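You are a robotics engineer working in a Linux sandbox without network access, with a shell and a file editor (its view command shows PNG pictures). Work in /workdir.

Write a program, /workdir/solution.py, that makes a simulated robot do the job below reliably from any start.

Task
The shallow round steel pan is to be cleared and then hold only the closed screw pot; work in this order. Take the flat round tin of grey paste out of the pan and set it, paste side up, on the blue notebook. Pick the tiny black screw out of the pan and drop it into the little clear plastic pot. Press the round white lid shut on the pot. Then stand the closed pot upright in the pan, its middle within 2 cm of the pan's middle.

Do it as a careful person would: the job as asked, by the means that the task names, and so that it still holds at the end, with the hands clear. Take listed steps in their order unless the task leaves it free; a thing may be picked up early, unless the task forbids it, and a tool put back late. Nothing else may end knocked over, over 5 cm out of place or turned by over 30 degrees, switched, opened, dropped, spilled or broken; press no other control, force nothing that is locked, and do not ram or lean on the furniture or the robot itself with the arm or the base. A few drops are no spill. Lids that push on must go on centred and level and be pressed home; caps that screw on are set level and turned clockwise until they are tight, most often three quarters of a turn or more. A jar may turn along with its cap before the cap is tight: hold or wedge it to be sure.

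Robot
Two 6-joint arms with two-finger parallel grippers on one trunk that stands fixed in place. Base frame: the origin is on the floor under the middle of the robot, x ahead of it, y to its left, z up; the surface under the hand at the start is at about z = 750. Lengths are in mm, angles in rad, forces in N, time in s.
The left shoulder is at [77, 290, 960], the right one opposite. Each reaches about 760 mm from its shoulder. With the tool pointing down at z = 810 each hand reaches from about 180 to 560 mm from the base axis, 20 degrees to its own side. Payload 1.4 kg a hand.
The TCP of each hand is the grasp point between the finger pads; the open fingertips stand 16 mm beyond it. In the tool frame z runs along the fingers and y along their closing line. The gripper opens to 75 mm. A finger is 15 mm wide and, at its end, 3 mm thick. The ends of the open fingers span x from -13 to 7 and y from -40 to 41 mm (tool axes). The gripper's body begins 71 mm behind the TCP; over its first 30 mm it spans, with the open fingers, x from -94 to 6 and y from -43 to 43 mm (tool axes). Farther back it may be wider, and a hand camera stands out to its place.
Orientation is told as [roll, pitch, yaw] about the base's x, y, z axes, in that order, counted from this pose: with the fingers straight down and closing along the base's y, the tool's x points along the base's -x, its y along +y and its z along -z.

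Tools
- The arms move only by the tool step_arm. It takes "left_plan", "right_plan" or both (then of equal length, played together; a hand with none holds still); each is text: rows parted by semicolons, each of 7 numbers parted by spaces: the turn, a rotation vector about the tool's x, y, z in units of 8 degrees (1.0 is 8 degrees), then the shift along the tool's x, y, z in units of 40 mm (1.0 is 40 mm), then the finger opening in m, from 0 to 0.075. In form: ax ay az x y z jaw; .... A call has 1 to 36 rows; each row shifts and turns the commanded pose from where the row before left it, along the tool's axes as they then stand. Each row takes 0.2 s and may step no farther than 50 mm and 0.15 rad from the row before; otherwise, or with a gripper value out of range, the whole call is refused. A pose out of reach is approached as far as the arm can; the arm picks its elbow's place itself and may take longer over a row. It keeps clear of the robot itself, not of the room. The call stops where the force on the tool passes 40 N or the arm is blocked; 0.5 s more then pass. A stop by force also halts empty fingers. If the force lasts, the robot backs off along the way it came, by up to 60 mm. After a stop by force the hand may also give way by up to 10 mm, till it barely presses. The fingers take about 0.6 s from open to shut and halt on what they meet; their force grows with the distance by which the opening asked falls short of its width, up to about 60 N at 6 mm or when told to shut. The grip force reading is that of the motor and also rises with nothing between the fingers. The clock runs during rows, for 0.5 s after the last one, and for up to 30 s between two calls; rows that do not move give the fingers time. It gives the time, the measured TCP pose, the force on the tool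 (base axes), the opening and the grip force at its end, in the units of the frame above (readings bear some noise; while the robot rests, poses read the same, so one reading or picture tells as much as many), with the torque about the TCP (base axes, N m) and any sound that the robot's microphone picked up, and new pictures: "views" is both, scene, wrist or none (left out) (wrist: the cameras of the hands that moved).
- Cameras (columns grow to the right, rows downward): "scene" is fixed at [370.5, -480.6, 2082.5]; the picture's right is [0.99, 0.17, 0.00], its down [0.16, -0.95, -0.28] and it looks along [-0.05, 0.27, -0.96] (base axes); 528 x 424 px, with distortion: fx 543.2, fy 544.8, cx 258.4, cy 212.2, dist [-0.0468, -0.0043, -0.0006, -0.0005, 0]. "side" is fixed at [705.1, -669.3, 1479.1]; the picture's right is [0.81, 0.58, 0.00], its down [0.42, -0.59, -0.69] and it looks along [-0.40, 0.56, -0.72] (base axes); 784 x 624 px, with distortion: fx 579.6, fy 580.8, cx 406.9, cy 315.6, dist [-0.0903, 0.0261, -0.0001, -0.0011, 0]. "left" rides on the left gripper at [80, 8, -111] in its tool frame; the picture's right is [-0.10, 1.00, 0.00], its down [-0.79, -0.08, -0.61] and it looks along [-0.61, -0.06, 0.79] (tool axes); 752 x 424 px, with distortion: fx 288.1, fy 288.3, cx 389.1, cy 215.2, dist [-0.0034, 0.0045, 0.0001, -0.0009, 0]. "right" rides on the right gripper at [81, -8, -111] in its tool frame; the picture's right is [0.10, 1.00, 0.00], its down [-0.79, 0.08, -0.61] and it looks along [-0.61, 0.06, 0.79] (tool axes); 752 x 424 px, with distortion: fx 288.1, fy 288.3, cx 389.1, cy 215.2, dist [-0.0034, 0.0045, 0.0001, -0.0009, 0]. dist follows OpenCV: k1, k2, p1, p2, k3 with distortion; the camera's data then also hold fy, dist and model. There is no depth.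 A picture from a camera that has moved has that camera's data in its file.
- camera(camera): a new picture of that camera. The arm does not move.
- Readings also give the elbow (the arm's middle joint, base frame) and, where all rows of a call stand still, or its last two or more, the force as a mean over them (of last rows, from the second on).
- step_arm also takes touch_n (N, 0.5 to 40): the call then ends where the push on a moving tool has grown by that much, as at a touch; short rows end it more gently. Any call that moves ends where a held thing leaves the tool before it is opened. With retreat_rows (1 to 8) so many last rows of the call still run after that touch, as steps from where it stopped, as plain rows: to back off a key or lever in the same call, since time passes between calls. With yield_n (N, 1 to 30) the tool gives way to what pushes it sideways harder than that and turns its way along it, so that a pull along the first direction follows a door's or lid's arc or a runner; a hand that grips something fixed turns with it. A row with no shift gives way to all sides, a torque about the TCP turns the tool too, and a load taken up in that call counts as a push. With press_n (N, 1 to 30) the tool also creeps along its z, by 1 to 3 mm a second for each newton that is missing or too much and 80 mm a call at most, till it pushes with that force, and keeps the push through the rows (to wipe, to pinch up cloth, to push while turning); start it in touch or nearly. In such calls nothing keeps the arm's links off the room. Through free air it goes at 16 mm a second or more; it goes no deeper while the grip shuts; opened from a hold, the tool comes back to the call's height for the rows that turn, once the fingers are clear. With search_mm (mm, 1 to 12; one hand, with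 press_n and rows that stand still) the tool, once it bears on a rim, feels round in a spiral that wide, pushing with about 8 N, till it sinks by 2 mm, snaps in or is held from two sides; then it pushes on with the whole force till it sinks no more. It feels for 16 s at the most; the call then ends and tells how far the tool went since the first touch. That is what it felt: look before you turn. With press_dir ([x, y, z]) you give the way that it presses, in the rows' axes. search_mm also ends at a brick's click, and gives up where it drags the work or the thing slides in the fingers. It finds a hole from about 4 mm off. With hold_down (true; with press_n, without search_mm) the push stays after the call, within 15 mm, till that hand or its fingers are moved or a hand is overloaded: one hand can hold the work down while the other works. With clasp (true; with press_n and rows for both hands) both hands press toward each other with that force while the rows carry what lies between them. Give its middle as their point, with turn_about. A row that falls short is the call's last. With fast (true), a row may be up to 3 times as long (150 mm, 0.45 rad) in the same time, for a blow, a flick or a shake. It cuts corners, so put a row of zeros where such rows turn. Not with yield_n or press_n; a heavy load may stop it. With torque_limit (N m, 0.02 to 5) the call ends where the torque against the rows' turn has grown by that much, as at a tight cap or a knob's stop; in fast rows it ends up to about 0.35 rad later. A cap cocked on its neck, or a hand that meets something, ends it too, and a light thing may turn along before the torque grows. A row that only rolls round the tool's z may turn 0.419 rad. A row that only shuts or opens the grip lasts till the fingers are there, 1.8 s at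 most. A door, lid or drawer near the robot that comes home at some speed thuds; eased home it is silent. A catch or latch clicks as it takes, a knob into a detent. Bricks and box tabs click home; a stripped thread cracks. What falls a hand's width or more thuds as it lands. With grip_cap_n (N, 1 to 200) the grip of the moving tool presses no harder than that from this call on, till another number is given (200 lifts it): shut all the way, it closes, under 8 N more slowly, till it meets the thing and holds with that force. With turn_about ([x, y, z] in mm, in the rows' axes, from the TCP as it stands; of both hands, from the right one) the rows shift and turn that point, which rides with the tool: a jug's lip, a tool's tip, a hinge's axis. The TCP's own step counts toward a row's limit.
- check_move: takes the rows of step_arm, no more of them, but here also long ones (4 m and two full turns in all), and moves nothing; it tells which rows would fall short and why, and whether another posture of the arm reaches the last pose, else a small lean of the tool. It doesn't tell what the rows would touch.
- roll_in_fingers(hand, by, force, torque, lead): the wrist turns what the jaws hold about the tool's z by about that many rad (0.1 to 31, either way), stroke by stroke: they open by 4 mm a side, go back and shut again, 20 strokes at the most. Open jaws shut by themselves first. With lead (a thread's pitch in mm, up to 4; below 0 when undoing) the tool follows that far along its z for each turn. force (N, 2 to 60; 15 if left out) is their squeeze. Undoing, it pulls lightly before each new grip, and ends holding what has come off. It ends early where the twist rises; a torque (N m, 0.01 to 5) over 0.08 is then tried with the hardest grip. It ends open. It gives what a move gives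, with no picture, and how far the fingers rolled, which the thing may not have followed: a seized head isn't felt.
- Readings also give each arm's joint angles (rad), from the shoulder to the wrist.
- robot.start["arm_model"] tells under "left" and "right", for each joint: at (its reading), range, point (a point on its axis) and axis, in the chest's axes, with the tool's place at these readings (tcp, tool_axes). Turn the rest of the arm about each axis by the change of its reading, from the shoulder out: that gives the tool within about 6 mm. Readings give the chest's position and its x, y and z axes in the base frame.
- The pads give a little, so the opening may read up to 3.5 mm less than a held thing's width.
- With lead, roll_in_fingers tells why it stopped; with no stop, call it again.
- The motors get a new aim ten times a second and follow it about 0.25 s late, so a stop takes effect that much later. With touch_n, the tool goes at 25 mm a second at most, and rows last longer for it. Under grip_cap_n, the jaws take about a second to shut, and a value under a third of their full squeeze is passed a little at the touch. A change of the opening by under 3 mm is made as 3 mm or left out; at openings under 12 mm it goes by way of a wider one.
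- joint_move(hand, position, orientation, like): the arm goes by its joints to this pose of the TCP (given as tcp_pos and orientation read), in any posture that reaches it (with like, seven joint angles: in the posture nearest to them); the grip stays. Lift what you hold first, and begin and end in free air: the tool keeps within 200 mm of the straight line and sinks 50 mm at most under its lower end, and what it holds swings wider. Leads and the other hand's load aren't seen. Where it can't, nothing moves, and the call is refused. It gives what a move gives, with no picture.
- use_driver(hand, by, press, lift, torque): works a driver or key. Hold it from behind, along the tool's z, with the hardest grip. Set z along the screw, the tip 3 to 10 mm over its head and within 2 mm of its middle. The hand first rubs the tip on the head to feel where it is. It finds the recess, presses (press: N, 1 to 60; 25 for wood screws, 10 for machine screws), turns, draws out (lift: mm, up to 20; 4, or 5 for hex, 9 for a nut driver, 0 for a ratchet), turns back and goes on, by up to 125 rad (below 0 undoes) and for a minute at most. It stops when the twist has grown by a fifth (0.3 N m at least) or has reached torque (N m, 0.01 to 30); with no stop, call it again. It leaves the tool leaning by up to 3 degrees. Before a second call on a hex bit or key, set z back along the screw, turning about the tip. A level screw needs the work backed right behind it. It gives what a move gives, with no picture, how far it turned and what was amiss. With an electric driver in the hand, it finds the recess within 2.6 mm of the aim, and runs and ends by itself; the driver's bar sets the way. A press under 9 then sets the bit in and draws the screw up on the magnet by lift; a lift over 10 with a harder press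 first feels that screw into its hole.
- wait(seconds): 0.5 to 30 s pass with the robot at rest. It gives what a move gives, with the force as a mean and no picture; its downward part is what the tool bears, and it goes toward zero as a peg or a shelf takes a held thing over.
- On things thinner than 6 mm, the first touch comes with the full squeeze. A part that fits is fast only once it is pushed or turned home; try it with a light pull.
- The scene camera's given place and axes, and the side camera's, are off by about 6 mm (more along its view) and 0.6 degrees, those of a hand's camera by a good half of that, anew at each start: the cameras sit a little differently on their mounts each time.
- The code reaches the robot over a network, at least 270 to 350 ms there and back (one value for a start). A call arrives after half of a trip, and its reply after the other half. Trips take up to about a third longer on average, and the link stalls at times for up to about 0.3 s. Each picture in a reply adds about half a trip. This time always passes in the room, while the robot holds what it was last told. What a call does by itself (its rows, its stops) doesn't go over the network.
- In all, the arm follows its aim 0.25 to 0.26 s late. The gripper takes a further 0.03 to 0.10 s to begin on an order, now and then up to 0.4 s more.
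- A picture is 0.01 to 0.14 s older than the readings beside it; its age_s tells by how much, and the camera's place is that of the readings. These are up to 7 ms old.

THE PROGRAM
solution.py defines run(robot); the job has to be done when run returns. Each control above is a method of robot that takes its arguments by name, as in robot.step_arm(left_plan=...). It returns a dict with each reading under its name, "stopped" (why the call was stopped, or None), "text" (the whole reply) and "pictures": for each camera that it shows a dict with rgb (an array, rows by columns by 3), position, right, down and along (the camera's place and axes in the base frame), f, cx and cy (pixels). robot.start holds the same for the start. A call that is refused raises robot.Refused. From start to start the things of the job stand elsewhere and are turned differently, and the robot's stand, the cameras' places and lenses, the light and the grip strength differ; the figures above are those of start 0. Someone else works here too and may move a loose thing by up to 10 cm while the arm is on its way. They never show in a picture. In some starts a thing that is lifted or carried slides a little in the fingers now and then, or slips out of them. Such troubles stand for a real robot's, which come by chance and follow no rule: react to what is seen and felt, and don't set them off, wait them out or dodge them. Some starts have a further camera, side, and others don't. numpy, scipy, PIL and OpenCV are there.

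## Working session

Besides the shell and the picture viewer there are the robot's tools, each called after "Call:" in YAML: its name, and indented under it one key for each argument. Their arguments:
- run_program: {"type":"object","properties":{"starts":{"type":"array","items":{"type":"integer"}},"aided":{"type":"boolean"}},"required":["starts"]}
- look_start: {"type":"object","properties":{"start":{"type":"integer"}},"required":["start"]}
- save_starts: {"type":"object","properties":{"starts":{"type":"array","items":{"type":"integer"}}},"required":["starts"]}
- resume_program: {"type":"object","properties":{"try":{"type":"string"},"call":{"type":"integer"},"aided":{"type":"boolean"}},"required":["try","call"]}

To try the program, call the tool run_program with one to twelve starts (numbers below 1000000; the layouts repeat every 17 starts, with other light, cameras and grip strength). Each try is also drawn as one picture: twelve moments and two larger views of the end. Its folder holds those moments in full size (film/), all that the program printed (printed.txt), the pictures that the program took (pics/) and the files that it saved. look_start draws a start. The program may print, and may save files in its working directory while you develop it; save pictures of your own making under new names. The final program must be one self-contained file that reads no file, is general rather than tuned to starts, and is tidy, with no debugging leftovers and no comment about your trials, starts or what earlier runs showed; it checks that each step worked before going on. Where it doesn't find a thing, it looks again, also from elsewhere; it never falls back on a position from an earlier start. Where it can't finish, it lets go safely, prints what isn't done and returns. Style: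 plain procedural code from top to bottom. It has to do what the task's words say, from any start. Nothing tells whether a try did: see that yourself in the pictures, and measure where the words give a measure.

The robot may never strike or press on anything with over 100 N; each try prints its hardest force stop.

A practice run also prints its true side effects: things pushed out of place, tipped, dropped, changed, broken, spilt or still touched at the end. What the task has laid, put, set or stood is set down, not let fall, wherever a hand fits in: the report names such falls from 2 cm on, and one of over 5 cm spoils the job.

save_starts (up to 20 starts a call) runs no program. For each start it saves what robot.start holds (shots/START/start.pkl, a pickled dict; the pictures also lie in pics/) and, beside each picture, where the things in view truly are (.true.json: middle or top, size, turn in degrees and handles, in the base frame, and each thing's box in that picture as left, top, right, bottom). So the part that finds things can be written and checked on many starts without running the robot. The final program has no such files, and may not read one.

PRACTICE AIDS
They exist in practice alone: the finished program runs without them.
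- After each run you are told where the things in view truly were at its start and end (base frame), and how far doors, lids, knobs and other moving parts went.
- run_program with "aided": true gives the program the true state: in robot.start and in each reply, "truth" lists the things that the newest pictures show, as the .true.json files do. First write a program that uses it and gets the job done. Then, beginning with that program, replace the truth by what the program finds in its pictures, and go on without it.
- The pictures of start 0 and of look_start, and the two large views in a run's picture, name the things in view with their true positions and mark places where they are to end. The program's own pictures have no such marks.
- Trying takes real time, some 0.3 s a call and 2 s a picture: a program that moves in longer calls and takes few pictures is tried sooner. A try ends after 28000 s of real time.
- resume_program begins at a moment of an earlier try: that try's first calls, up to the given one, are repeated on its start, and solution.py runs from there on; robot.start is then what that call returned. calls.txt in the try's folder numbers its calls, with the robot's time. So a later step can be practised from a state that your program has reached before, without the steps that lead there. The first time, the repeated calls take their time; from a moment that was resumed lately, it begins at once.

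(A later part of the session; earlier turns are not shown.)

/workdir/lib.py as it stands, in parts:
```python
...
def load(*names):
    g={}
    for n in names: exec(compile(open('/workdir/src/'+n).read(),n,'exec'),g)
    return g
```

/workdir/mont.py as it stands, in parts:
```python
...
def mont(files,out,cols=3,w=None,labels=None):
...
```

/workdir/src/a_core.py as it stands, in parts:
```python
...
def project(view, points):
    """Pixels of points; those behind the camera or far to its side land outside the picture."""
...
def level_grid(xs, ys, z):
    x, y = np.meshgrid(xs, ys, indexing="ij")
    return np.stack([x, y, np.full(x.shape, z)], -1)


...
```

```bash
cd /workdir; cat src/a_core.py
```

```text
"""Clear the steel pan, shut the screw into its pot and stand the pot in the pan.

The motor readings are centimetres and degrees away from the true pose of a hand, so every hand
picture is placed on a map of the table top by the grain of the wood and the pattern of the cloth.
The things and the fingertips are measured in those pictures. Lengths are in mm.
"""
import cv2
import numpy as np

TABLE = 750.0
MAP_X, MAP_Y = (170, 780), (-540, 640)
UP = np.array([0.0, 0.0, 1.0])
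TOOL_DOWN = np.diag([-1.0, 1.0, -1.0])
JOINTS = [0, 1, 3, 4, 5, 6]
SIDE = {"left": 1, "right": -1}
TIP = 16.0  # the fingertips stand this far beyond the TCP
FRICTION = np.array([0.005, 0.016, -0.010, 0.007, 0.007, 0.007])  # play of each joint, rad


class Trouble(Exception):
    """A step could not be done."""


# ---------------------------------------------------------------- geometry

def turn(vector):
    return cv2.Rodrigues(np.asarray(vector, float))[0]


def turn_of(matrix):
    return cv2.Rodrigues(np.asarray(matrix, float))[0].ravel()


def norm(vector):
    return float(np.linalg.norm(vector))


def rotation_of(roll, pitch, yaw):
    return turn([0, 0, yaw]) @ turn([0, pitch, 0]) @ turn([roll, 0, 0]) @ TOOL_DOWN


def attitude(heading, lean):
    """Tool axes for a heading and a forward lean in degrees; the closing line stays level."""
    return rotation_of(0.0, -np.radians(lean), np.radians(heading))


def point(xy, z):
    return np.array([xy[0], xy[1], z], float)


# ---------------------------------------------------------------- arm model

def new_arm(start, hand):
    model = start["arm_model"][hand]
    chest, origin = turn(turn_of(np.array(start["chest axes"]).T)), np.array(start["chest position"])
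    axes = np.array(model["axis"])[JOINTS] @ chest.T
    limits = np.array(model["range"])[JOINTS] + [0.04, -0.04]
    limits[2, 0] = 0.4  # never a stretched elbow
    arm = {"hand": hand, "at": np.array(model["at"])[JOINTS], "limits": limits,
           "points": np.array(model["point"])[JOINTS] @ chest.T + origin,
           "axes": axes / np.linalg.norm(axes, axis=1)[:, None],
           "tcp": chest @ model["tcp"] + origin,
           "tool": turn(turn_of(chest @ np.array(model["tool_axes"]).T)),
           "bias": np.zeros(6), "jaw": 75.0, "mount": np.zeros(3), "placed": False,
           "error": (np.zeros(3), np.zeros(3))}
    take_reading(arm, start)
    pos, rot = arm["command"] = arm["read"]
    view = new_view(start["pictures"][hand])
    arm["camera"] = (rot.T @ (view["centre"] - pos), rot.T @ view["axes"])
    return arm


def forward(arm, q):
    """Position, axes and Jacobian of the tool at the joint angles q."""
    rot, shift, points, axes = np.eye(3), np.zeros(3), [], []
    for origin, axis, angle in zip(arm["points"], arm["axes"], q - arm["at"]):
        points.append(rot @ origin + shift)
        axes.append(rot @ axis)
        step = turn(axis * angle)
        shift, rot = shift + rot @ (origin - step @ origin), rot @ step
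    pos, axes = rot @ arm["tcp"] + shift, np.array(axes)
    return pos, rot @ arm["tool"], np.vstack([np.cross(axes, pos - points).T, axes.T])


def inverse(arm, pos, rot, q, slack=0.0):
    """Joint angles nearest to a pose, and how far they miss it; the lean gives way first."""
    low, high = arm["limits"][:, 0] + slack, arm["limits"][:, 1] - slack
    weight = np.array([1, 1, 1, 60, 60, 60.0])
    for _ in range(40):
        here, axes, jacobian = forward(arm, q)
        miss = weight * np.r_[pos - here, turn_of(rot @ axes.T)]
        jacobian = jacobian * weight[:, None]
        for _ in range(3):
            step = np.linalg.solve(jacobian.T @ jacobian + 30 * np.eye(6), jacobian.T @ miss)
            barred = ((q <= low) & (step < 0)) | ((q >= high) & (step > 0))
            if not barred.any():
                break
            jacobian[:, barred] = 0
        q = np.clip(q + step * min(1.0, 0.3 / max(np.abs(step).max(), 1e-9)), low, high)
        if np.abs(step).max() < 2e-5:
            break
    return q, norm(miss)


def take_reading(arm, reply):
    hand = arm["hand"]
    arm["read"] = (np.array(reply[hand + "_tcp_pos"]), rotation_of(*reply[hand + "_orientation"]))
    arm["q"] = inverse(arm, *arm["read"], np.array(reply[hand + "_joint angles"])[JOINTS], -0.3)[0]
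    arm["gap"] = reply[hand + "_finger_gap"]


def swing(arm, pos):
    """Axes of the upright plane in which the arm reaches for pos."""
    out = pos - arm["points"][0]
    return turn([0, 0, np.arctan2(out[1], out[0])])


def to_true(arm, pos, rot):
    """Where the hand truly is at a read pose, by the error that its last picture showed."""
    plane = swing(arm, pos)
    return pos + plane @ arm["error"][0], turn(plane @ arm["error"][1]) @ rot


def to_read(arm, pos, rot):
    plane = swing(arm, pos - swing(arm, pos) @ arm["error"][0])
    return pos - plane @ arm["error"][0], turn(-plane @ arm["error"][1]) @ rot


def pose(arm):
    return to_true(arm, *arm["read"])


# ---------------------------------------------------------------- motion

def row(before, after, jaw):
    spin = np.degrees(turn_of(before[1].T @ after[1])) / 8
    shift = before[1].T @ (after[0] - before[0]) / 40
    return " ".join("%.5f" % v for v in (*spin, *shift, jaw / 1000))


def play(robot, arm, poses, **options):
    """Send commanded poses as rows. Returns why the arm stopped early, or None."""
    for first in range(0, len(poses), 36):
        part = poses[first:first + 36]
        rows = [row(a, b, arm["jaw"]) for a, b in zip([arm["command"]] + part, part)]
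        reply = robot.step_arm(**{arm["hand"] + "_plan": "; ".join(rows)}, views="none", **options)
        take_reading(arm, reply)
        arm["reply"] = reply
        stopped = reply["stopped"] or ("out of reach" if "out of reach" in reply["text"] else None)
        arm["command"] = arm["read"] if stopped else part[-1]
        if stopped:
            return stopped
    return None


def line(arm, pos, rot, stride):
    """Joint angles along the straight way from the commanded pose to a read pose."""
    here, axes = arm["command"]
    spin = turn_of(rot @ axes.T)
    count = int(np.ceil(max(norm(pos - here) / stride, norm(spin) / 0.1, 1)))
    q, way = arm["q"], []
    for share in np.arange(1, count + 1) / count:
        q = inverse(arm, here + share * (pos - here), turn(share * spin) @ axes, q)[0]
        way.append(q)
    return way


def tremble(q, swings):
    """A dying to and fro within the joints' friction, which leaves each joint on its aim."""
    return [q + FRICTION * 2 * (1 - i / swings) * (-1) ** i for i in range(swings) for _ in range(2)] + [q]


def move(robot, arm, pos, rot, exact=False, stride=30.0, **options):
    """Go straight to a true pose; an exact move ends by shaking off the friction."""
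    goal = inverse(arm, *to_read(arm, np.asarray(pos, float), rot), arm["q"])[0]
    aim = goal + arm["bias"]
    way = line(arm, *forward(arm, aim)[:2], stride)
    way += tremble(way[-1], 8) if exact else way[-1:]
    stopped = play(robot, arm, [forward(arm, q)[:2] for q in way], **options)
    if exact and not stopped:
        arm["bias"] = np.clip(arm["bias"] + 0.6 * (goal - arm["q"]), -0.05, 0.05)
    return stopped


def grip(robot, arm, jaw, **options):
    arm["jaw"] = jaw
    return play(robot, arm, [arm["command"]] * 4, **options)


# ---------------------------------------------------------------- cameras

def new_view(picture):
    return {"rgb": picture["rgb"], "centre": np.array(picture["position"], float),
            "axes": turn(turn_of(np.array([picture["right"], picture["down"], picture["along"]]).T)),
            "lens": np.array([[picture["f"], 0, picture["cx"]],
                              [0, picture.get("fy", picture["f"]), picture["cy"]], [0, 0, 1.0]]),
            "dist": np.array(picture.get("dist", np.zeros(5)), float),
            "free": np.ones(picture["rgb"].shape[:2], np.uint8)}


def project(view, points):
    """Pixels of points; those behind the camera or far to its side land outside the picture."""
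    local = ((np.asarray(points) - view["centre"]) @ view["axes"]).astype(np.float32)
    depth = np.maximum(local[..., 2], 1e-3)
    x, y = local[..., 0] / depth, local[..., 1] / depth
    k1, k2, p1, p2, k3 = view["dist"].tolist()
    r2 = np.minimum(x * x + y * y, 3.0)
    bend = 1 + r2 * (k1 + r2 * (k2 + r2 * k3))
    x, y = np.clip(x, -9, 9), np.clip(y, -9, 9)
    (fx, _, cx), (_, fy, cy) = view["lens"][:2].tolist()
    return np.stack([fx * (x * bend + 2 * p1 * x * y + p2 * (r2 + 2 * x * x)) + cx,
                     fy * (y * bend + 2 * p2 * x * y + p1 * (r2 + 2 * y * y)) + cy], -1)


def rays(view, pixels):
    flat = cv2.undistortPoints(np.asarray(pixels, float).reshape(-1, 1, 2), view["lens"], view["dist"])
    return np.c_[flat.reshape(-1, 2), np.ones(len(flat))] @ view["axes"].T


def sample(image, pixels):
    return cv2.remap(image, pixels[..., 0], pixels[..., 1], cv2.INTER_LINEAR)


def level_grid(xs, ys, z):
    x, y = np.meshgrid(xs, ys, indexing="ij")
    return np.stack([x, y, np.full(x.shape, z)], -1)


def blur(image, sigma, mask=None):
    if mask is None:
        return cv2.GaussianBlur(image, (0, 0), sigma)
    return blur(image * mask, sigma) / np.maximum(blur(mask, sigma), 1e-3)


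def hide_gripper(view, arm):
    """Mark the parts of a hand picture that the gripper itself fills."""
    pos, rot = arm["read"]
    finger = np.array([(9, -2, 19), (9, 5, 19), (-8, -2, 18), (12, 25, -45), (12, 28, -70), (12, 9, -92),
                       (12, -2, -92), (-60, -2, -55)]) + [0, arm["gap"] / 2, 0]
    body = np.array([(x, y, z) for y in (-38, 38) for x, z in ((18, -69), (22, -105))])
    for shape in (finger, finger * [1, -1, 1], body):
        pixels = project(view, (shape + arm["mount"]) @ rot.T + pos)
        cv2.fillConvexPoly(view["free"], cv2.convexHull(pixels.astype(np.int32)), 0)


# ---------------------------------------------------------------- map of the table top

def read_table(view):
    """Add to a view which of its pixels show bare wood or cloth, and their brightness."""
    red, green, blue = cv2.split(blur(view["rgb"].astype(np.float32), 1.2))
    bare = (red > 1.12 * blue + 4) & (red > 1.02 * green) & (view["free"] > 0)
    bare &= red > 0.45 * (np.median(red[bare]) if bare.any() else 255)
    view["bare"] = cv2.erode(bare.astype(np.uint8), np.ones((5, 5), np.uint8), borderValue=0)
    view["light"] = blur(np.log(view["rgb"][..., :2].sum(2, dtype=np.float32) + 20), 0.7)


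def grain(view, cell=1.0, border=0):
    """The pattern of the table top as seen from above, and how much each place of it counts."""
    grid = level_grid(*(np.arange(low - border, high + border, cell) for low, high in (MAP_X, MAP_Y)), TABLE)
    pixels = project(view, grid)
    depth = (grid - view["centre"]) @ view["axes"][:, 2]
    coarse = (depth ** 2 / view["lens"][0, 0] / (view["centre"][2] - TABLE)).astype(np.float32)
    mask = ((sample(view["bare"], pixels) > 0) & (coarse < 3.5)).astype(np.float32)
    light = sample(view["light"], pixels)
    return (blur(light, 1.0, mask) - blur(light, 4.0, mask)) * mask, mask / np.maximum(coarse, 0.8) ** 4


def add_to_map(table, view):
    pattern, weight = grain(view)
    table["sum"] = table.get("sum", 0) + pattern * weight
    table["weight"] = table.get("weight", 0) + weight


def match_patches(table, view, reach, half=16, stride=18):
    """Rays of the view, the places of the map that they meet and how well each place is pinned."""
    pattern, weight = grain(view)
    known = table["sum"] / np.maximum(table["weight"], 1e-9)
    cover = cv2.blur(((weight > 0) & (table["weight"] > 0)).astype(np.float32), (2 * half + 1,) * 2)
    edge, found = half + reach, []
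    for i in range(edge, pattern.shape[0] - edge, stride):
        for j in range(edge, pattern.shape[1] - edge, stride):
            if cover[i, j] < 0.85 or weight[i, j] == 0:
                continue
            score = cv2.matchTemplate(known[i - edge:i + edge + 1, j - edge:j + edge + 1],
                                      pattern[i - half:i + half + 1, j - half:j + half + 1], cv2.TM_CCOEFF_NORMED)
            a, b = np.unravel_index(score.argmax(), score.shape)
            if score[a, b] < 0.5 or min(a, b) == 0 or max(a, b) == 2 * reach:
                continue
            s = score[a - 1:a + 2, b - 1:b + 2].astype(float)
            twist = (s[2, 2] + s[0, 0] - s[0, 2] - s[2, 0]) / 4
            sharp, ways = np.linalg.eigh([[2 * s[1, 1] - s[2, 1] - s[0, 1], -twist],
                                          [-twist, 2 * s[1, 1] - s[1, 2] - s[1, 0]]])
            sharp = np.maximum(sharp, 0)
            fine = ways @ np.clip(ways.T @ [s[2, 1] - s[0, 1], s[1, 2] - s[1, 0]] / 2 / (sharp + 1e-3), -1, 1)
            pin = (ways * np.sqrt(np.maximum(sharp - 0.1 * sharp[1], 0) * 25 / (1.05 - s[1, 1]))).T
            seen = np.array([MAP_X[0] + i, MAP_Y[0] + j])
            found.append(np.r_[(point(seen, TABLE) - view["centre"]) @ view["axes"],
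                               seen + [a - reach, b - reach] + fine, pin.ravel() * min(weight[i, j], 1) ** 0.25])
    found = np.array(found).reshape(-1, 9)
    return found[:, :3], found[:, 3:5], found[:, 5:].reshape(-1, 2, 2)


def fit_view(view, matches, guess, reach):
    """Move the camera till its rays meet their places. Returns how many of them do."""
    local, places, pins = matches
    for step in range(12):
        ray = local @ view["axes"].T
        ray *= ((TABLE - view["centre"][2]) / ray[:, 2])[:, None]
        miss = np.einsum("nij,nj->ni", pins, (view["centre"] + ray)[:, :2] - places)
        slide = np.zeros((len(ray), 2, 3))
        slide[:, 0, 0] = slide[:, 1, 1] = 1
        slide[:, :, 2] = -ray[:, :2] / ray[:, 2:]
        size = np.linalg.norm(miss, axis=1)
        trust = 1 / (1 + (size / max(1.5, 2 * reach * 0.7 ** step)) ** 2)
        jacobian = (pins @ np.concatenate([slide, np.cross(ray[:, None], slide)], 2) * trust[:, None, None]).reshape(-1, 6)
        stiff = np.repeat([1 / 6.0, 1 / 0.02], 3) ** 2
        off = np.r_[view["centre"] - guess[0], turn_of(view["axes"] @ guess[1].T)]
        change = np.linalg.solve(jacobian.T @ jacobian + np.diag(stiff),
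                                 -jacobian.T @ (miss * trust[:, None]).ravel() - stiff * off)
        view["centre"], view["axes"] = view["centre"] + change[:3], turn(change[3:]) @ view["axes"]
    return int((size < 1.2).sum())


def place_roughly(table, view, pivot):
    """Try every likely lean and shift of the camera against the overhead picture."""
    known, best = np.tanh(12 * grain(table["scene"], 4.0, 40)[0]), (-1.0,)
    centre, axes = view["centre"], view["axes"]
    for spin in np.radians(np.mgrid[-9:10:3, -9:10:3, -6:7:3].reshape(3, -1).T):
        view["centre"], view["axes"] = pivot + turn(spin) @ (centre - pivot), turn(spin) @ axes
        seen = np.tanh(12 * grain(view, 4.0)[0])
        score = cv2.matchTemplate(known, seen, cv2.TM_CCORR) / max(norm(seen), 1.0)
        if score.max() > best[0]:
            shift = 4.0 * np.array(np.unravel_index(score.argmax(), score.shape)) - 40
            best = (score.max(), view["centre"] + point(shift, 0), view["axes"])
    view["centre"], view["axes"] = best[1:]


def look(robot, table, arm):
    """A hand picture with the camera's true place; it also renews the arm's error."""
    view = new_view(robot.camera(camera=arm["hand"])["pictures"][arm["hand"]])
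    offset, aim = arm["camera"]
    rot = view["axes"] @ aim.T
    pos = view["centre"] - rot @ offset
    arm["read"], offset = (pos, rot), offset - arm["mount"]
    hide_gripper(view, arm)
    read_table(view)
    true_pos, true_rot = pose(arm)
    expected = (true_pos + true_rot @ offset, true_rot @ aim)
    for rough in (False, True) if arm["placed"] else (True,):
        view["centre"], view["axes"] = expected
        if rough:
            place_roughly(table, view, true_pos)
        for reach in (20, 8, 4) if rough else (12, 4):
            matches = match_patches(table, view, reach)
            agree = fit_view(view, matches, (view["centre"], view["axes"]), reach)
        view["placed"] = agree >= max(35, 0.6 * len(matches[0]))
        view["agree"] = (agree, len(matches[0]))
        if view["placed"]:
            plane, true_rot = swing(arm, pos), view["axes"] @ aim.T
            arm["error"] = (plane.T @ (view["centre"] - true_rot @ offset - pos), plane.T @ turn_of(true_rot @ rot.T))
            arm["placed"] = True
            add_to_map(table, view)
            return view
    view["centre"], view["axes"] = expected
    return view
```

```bash
cd /workdir; cat src/harness.py src/x_collect.py mk.sh lib.py mont.py; ls runs runs/006_start5 runs/006_start5/pics
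```

```text
# ======== dev harness
import pickle as _pk, traceback as _tb, time as _tm
_run = run
VIEWS = []
_look = look
def look(robot, table, arm, *a, **k):
    v = _look(robot, table, arm, *a, **k)
    VIEWS.append(dict(hand=arm['hand'], call=len(robot.log)-1, centre=v['centre'], axes=v['axes'], placed=v['placed'], agree=v.get('agree'), pose=pose(arm), read=arm['read'], gap=arm['gap'], mount=arm['mount'], tag=TAG[0]))
    return v
TAG=['']
class _Rec:
    def __init__(s, robot):
        s._r = robot; s.start = robot.start; s.Refused = robot.Refused; s.log = []
    def __getattr__(s, name):
        def f(**k):
            r = getattr(s._r, name)(**k)
            s.log.append((name, k, r))
            if r.get('stopped') or 'out of reach' in r['text'] or 'sound' in r['text'] or 'heard' in r['text']:
                print('   [call %d %s t=%s] %s' % (len(s.log), name, r.get('time_s'), ' | '.join(l for l in r['text'].split('\n') if not l.startswith(('left_', 'right_', 'chest', 'time_s', 'left joints', 'right joints')))))
            return r
        return f
def run(robot):
    rec = _Rec(robot); t = _tm.process_time()
    np.set_printoptions(precision=1, suppress=True, linewidth=200)
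    try:
        _run(rec)
    except Exception:
        _tb.print_exc(); print(_tb.format_exc())
    print('cpu', round(_tm.process_time() - t))
    _pk.dump((robot.start, rec.log, VIEWS), open('log.pkl', 'wb'))

def lean_for(arm, xy, heading, zs):
    for lean in range(0, 45, 3):
        if all(inverse(arm, *to_read(arm, point(xy, z), attitude(heading, lean)), arm['at'], 0.06)[1] < 0.1 for z in zs):
            return lean
    return 40
def radial(arm, xy):
    d = np.array(xy[:2]) - arm['points'][0][:2]
    return np.degrees(np.arctan2(d[1], d[0]))
def run(robot):
    arms = {h: new_arm(robot.start, h) for h in SIDE}
    for h, arm in arms.items():
        move(robot, arm, [270, SIDE[h] * 430, 970], attitude(0, 0), stride=40)
    r = robot.camera(camera='scene')
    th = {t['name']: np.array(t.get('centre', t.get('top'))) for t in robot.start['truth']+r['truth']}
    th['steel parts dish']=th['parts dish']
    table = {'scene': new_view(r['pictures']['scene'])}
    read_table(table['scene']); add_to_map(table, table['scene'])
    def shot(arm, tag):
        TAG[0] = tag
        v = look(robot, table, arm)
        print(tag, v['placed'], v['agree'], arm['error'][0], np.degrees(arm['error'][1]), pose(arm)[0])
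    def over(arm, name, zs, heading=None, jaw=75, back=0):
        xy = th[name]; hd = radial(arm, xy) if heading is None else heading
        rot = attitude(hd, lean_for(arm, xy, hd, (780, 830)))
        for z in zs:
            arm['jaw'] = jaw
            move(robot, arm, point(xy, z), rot, exact=True); shot(arm, name + ' %d' % z)
    for h in ('right', 'left'):
        arm = arms[h]
        arm['jaw']=0
        move(robot, arm, [420, SIDE[h] * 160, 920], attitude(-SIDE[h] * 15, -8)); shot(arm, 'survey')
        arm['jaw']=75
        move(robot, arm, [330, SIDE[h] * 150, 900], attitude(-SIDE[h] * 15, -12)); shot(arm, 'survey2')
        if h == 'right':
            over(arm, 'thermal paste tin', (850, 815), 65, 56)
            move(robot, arm, pose(arm)[0] + 30 * UP, pose(arm)[1])
            over(arm, 'notebook', (840,))
        else:
            over(arm, 'screw pot', (860, 812), jaw=60)
            over(arm, 'screw pot lid', (830, 795), jaw=55)
            move(robot, arm, pose(arm)[0] + 50 * UP, pose(arm)[1])
            th['s'] = th['steel parts dish'] + [0, 18, 0]
            over(arm, 's', (850, 812), jaw=30)
        move(robot, arm, pose(arm)[0] + 40 * UP, pose(arm)[1])
        move(robot, arm, [270, SIDE[h] * 430, 970], attitude(0, 0), stride=40)
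#!/bin/bash
cd /workdir/src; cat "$@" > ../solution.py; python3 -m py_compile ../solution.py
import pickle,sys,glob,time
def load(*names):
    g={}
    for n in names: exec(compile(open('/workdir/src/'+n).read(),n,'exec'),g)
    return g
import sys,cv2,numpy as np
def mont(files,out,cols=3,w=None,labels=None):
    ims=[cv2.imread(f) if isinstance(f,str) else f for f in files]
    H=max(i.shape[0] for i in ims);W=max(i.shape[1] for i in ims)
    rows=(len(ims)+cols-1)//cols
    M=np.zeros((rows*H,cols*W,3),np.uint8)
    for k,i in enumerate(ims):
        i=i.copy()
        lab=labels[k] if labels else (files[k] if isinstance(files[k],str) else str(k))
        cv2.putText(i,lab[-40:],(3,12),0,0.45,(0,255,255),1)
        M[k//cols*H:k//cols*H+i.shape[0],k%cols*W:k%cols*W+i.shape[1]]=i
    if w: M=cv2.resize(M,(w,int(M.shape[0]*w/M.shape[1])),interpolation=cv2.INTER_AREA)
    cv2.imwrite(out,M)
if __name__=='__main__':
    mont(sys.argv[3:],sys.argv[1],int(sys.argv[2]))
runs:
002_start0
003_start0
003_start5
004_start0
004_start5
004_start7
005_start18
005_start5
006_start19
006_start20
006_start21
006_start23
006_start24
006_start5

runs/006_start5:
calls.txt
film
film.png
log.pkl
pics
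printed.txt
solution.py

runs/006_start5/pics:
000_left.json
000_left.png
000_right.json
000_right.png
000_scene.json
000_scene.png
000_side.json
000_side.png
004_scene.json
004_scene.png
006_right.json
006_right.png
009_right.json
009_right.png
012_right.json
012_right.png
015_right.json
015_right.png
019_right.json
019_right.png
024_left.json
024_left.png
026_left.json
026_left.png
029_left.json
029_left.png
032_left.json
032_left.png
035_left.json
035_left.png
038_left.json
038_left.png
042_left.json
042_left.png
045_left.json
045_left.png
```

```bash
cd /workdir; P=runs/006_start5/pics; python3 mont.py v/a.png 2 $P/012_right.png $P/015_right.png $P/029_left.png $P/032_left.png $P/035_left.png $P/038_left.png $P/042_left.png $P/045_left.png; cat runs/006_start5/printed.txt
```

```text
survey True (215, 286) [ 2.5 -3.  -3.2] [ 0.3  2.9 -0.7] [ 425.2 -161.8  919.6]
survey2 True (193, 225) [ 1.9 -5.5 -2.9] [ 0.2  2.9 -0.8] [ 331.7 -152.6  897.5]
thermal paste tin 850 True (79, 93) [ -5.7  -8.3 -14.7] [ 0.   3.9 -0. ] [495.   46.5 837.3]
thermal paste tin 815 True (106, 119) [ -5.2  -9.6 -14.7] [-0.   3.9 -0.1] [501.3  52.  815.1]
notebook 840 True (160, 175) [ 1.1 -2.1 -5.5] [ 0.5  3.2 -0.5] [ 464.8 -195.1  849.8]
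survey True (294, 338) [-8.3  7.9  4.1] [-0.4  6.1 -1.2] [428.8 167.  921.4]
survey2 True (237, 256) [-3.4 15.   4.9] [-0.8  5.9 -0.8] [339.9 155.  897.9]
screw pot 860 True (205, 236) [-4.3  3.4 -0.1] [-0.4  6.3 -0.9] [464.3 285.4 855. ]
screw pot 812 True (182, 206) [-4.1  1.9  0.1] [-0.4  6.3 -1. ] [465.4 296.2 811.9]
screw pot lid 830 True (240, 252) [-4.2 10.  -0.1] [-0.3  6.3 -1.1] [422.9 197.9 830.2]
screw pot lid 795 True (178, 198) [-4.3 10.8  0. ] [-0.3  6.3 -1. ] [420.5 190.3 795.2]
s 850 True (197, 218) [-22.    2.9  -1.9] [-0.3  7.  -1.6] [481.8  89.2 849.9]
s 812 True (159, 175) [-27.6  -0.7  -2.7] [-0.3  7.2 -1.8] [492.3  87.7 808.5]
cpu 9
```

View /workdir/v/a.png

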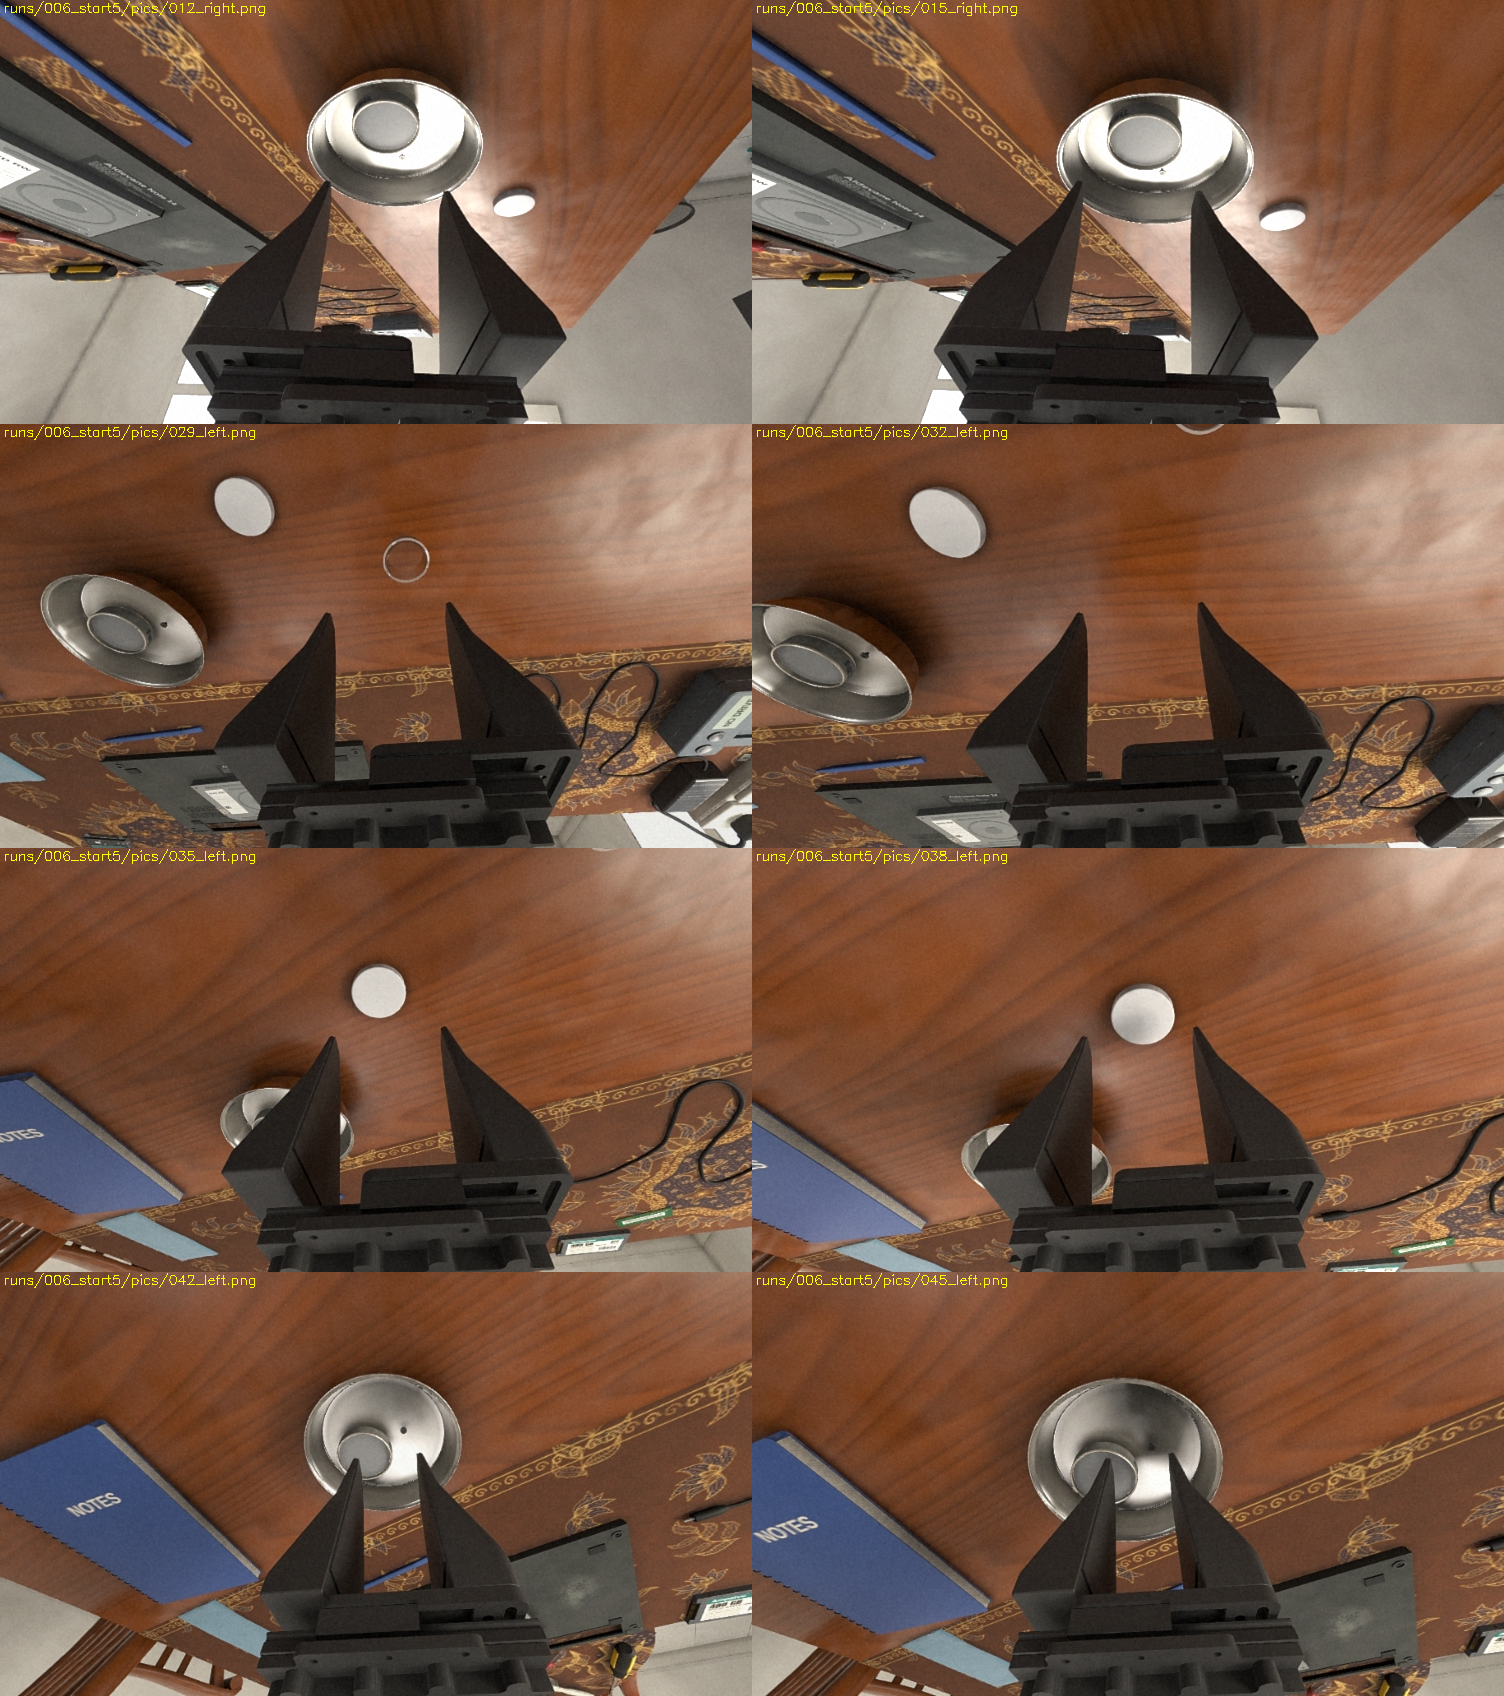

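```bash
cd /workdir; cat > ds.py <<'EOF'
import pickle,glob,numpy as np,cv2
from lib import load
def dataset(G, pat='runs/006_start*'):
    out=[]
    for d in sorted(glob.glob(pat)):
        start,log,views=pickle.load(open(d+'/log.pkl','rb'))
        arms={h:G['new_arm'](start,h) for h in ('left','right')}
        scene=[G['new_view'](r['pictures']['scene']) for n,k,r in log if n=='camera' and k['camera']=='scene']
        V=[]
        th={t['name']:t for t in start.get('truth',[])}
        last=0
        for v in views:
            for n,k,r in log[last:v['call']+1]:
                th.update({t['name']:t for t in r.get('truth',[])})
            last=v['call']
            r=log[v['call']][2]
            w=G['new_view'](r['pictures'][v['hand']])
            a=dict(arms[v['hand']]); a['read']=v['read']; a['gap']=v['gap']; a['mount']=v['mount']
            w['raw']=(w['centre'],w['axes'])
            G['hide_gripper'](w,a)
            w.update(centre=v['centre'],axes=v['axes'],tag=v['tag'],hand=v['hand'],pose=v['pose'],gap=v['gap'],read=v['read'],placed=v['placed'],truth=dict(th),arm=a,call=v['call'])
            V.append(w)
        out.append(dict(name=d.split('/')[-1],start=start,log=log,views=V,scene=scene,arms=arms))
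    return out
def where(t): return np.array(t.get('centre',t.get('top')),float)
EOF
cat > an10.py <<'EOF'
from ds import *; from mont import mont
G=load('a_core.py'); globals().update(G)
D=dataset(G)
for n,t in D[0]['views'][-1]['truth'].items():
    if any(k in n for k in ('screw pot','tin','dish','cover','notebook')): print(t)
def ortho(v,c,z,half,cell):
    g=level_grid(np.arange(-half,half,cell)[::-1]+c[0],np.arange(-half,half,cell)[::-1]+c[1],z)
    p=project(v,g)
    return cv2.remap(v['rgb'],p[...,0],p[...,1],cv2.INTER_CUBIC)[...,::-1].copy()
ims=[];labs=[]
for d in D:
    for v in d['views']:
        if v['tag'].startswith(('thermal','s 8')):
            c=where(v['truth']['parts dish'])
            im=ortho(v,c,772 if v['tag'][0]=='t' else 764,75,0.4)
            ims.append(im);labs.append(d['name'][4:]+' '+v['tag'][-7:])
mont(ims,'v/a.png',4,labels=labs)
EOF
python3 an10.py
```

```text
{'name': 'thermal paste tin', 'centre': [400.0, 3.0, 766.0], 'size': [42.0, 42.0, 12.0], 'yaw': 90.0, 'tilt': 0, 'foot_top_z': [760.0, 772.0]}
{'name': 'notebook', 'centre': [303.0, -222.0, 756.0], 'size': [155.0, 210.0, 13.0], 'yaw': 74.0, 'tilt': 0, 'foot_top_z': [750.0, 763.0]}
{'name': 'screw pot', 'centre': [352.0, 205.0, 761.0], 'size': [31.0, 29.0, 21.0], 'yaw': 57.0, 'tilt': 0, 'foot_top_z': [750.0, 771.0]}
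{'name': 'parts dish', 'top': [400.0, 20.0, 760.0], 'size': [71.0, 71.0], 'yaw': 90.0}
{'name': 'screw pot lid', 'centre': [320.0, 140.0, 754.0], 'size': [37.0, 37.0, 8.0], 'yaw': 90.0, 'tilt': 0, 'foot_top_z': [750.0, 757.0]}
{'name': 'steel parts dish', 'centre': [400.0, 20.0, 766.0], 'size': [112.0, 110.0, 32.0], 'yaw': 90.0, 'tilt': 0, 'foot_top_z': [750.0, 781.0]}
{'name': 'laptop bottom cover', 'centre': [728.0, -4.0, 756.0], 'size': [353.0, 251.0, 10.0], 'yaw': 90.0, 'tilt': 0, 'foot_top_z': [751.0, 761.0]}
{'name': 'cover screw', 'centre': [400.0, 38.0, 762.0], 'size': [5.0, 5.0, 4.0], 'yaw': 90.0, 'tilt': 0, 'foot_top_z': [760.0, 764.0]}
```

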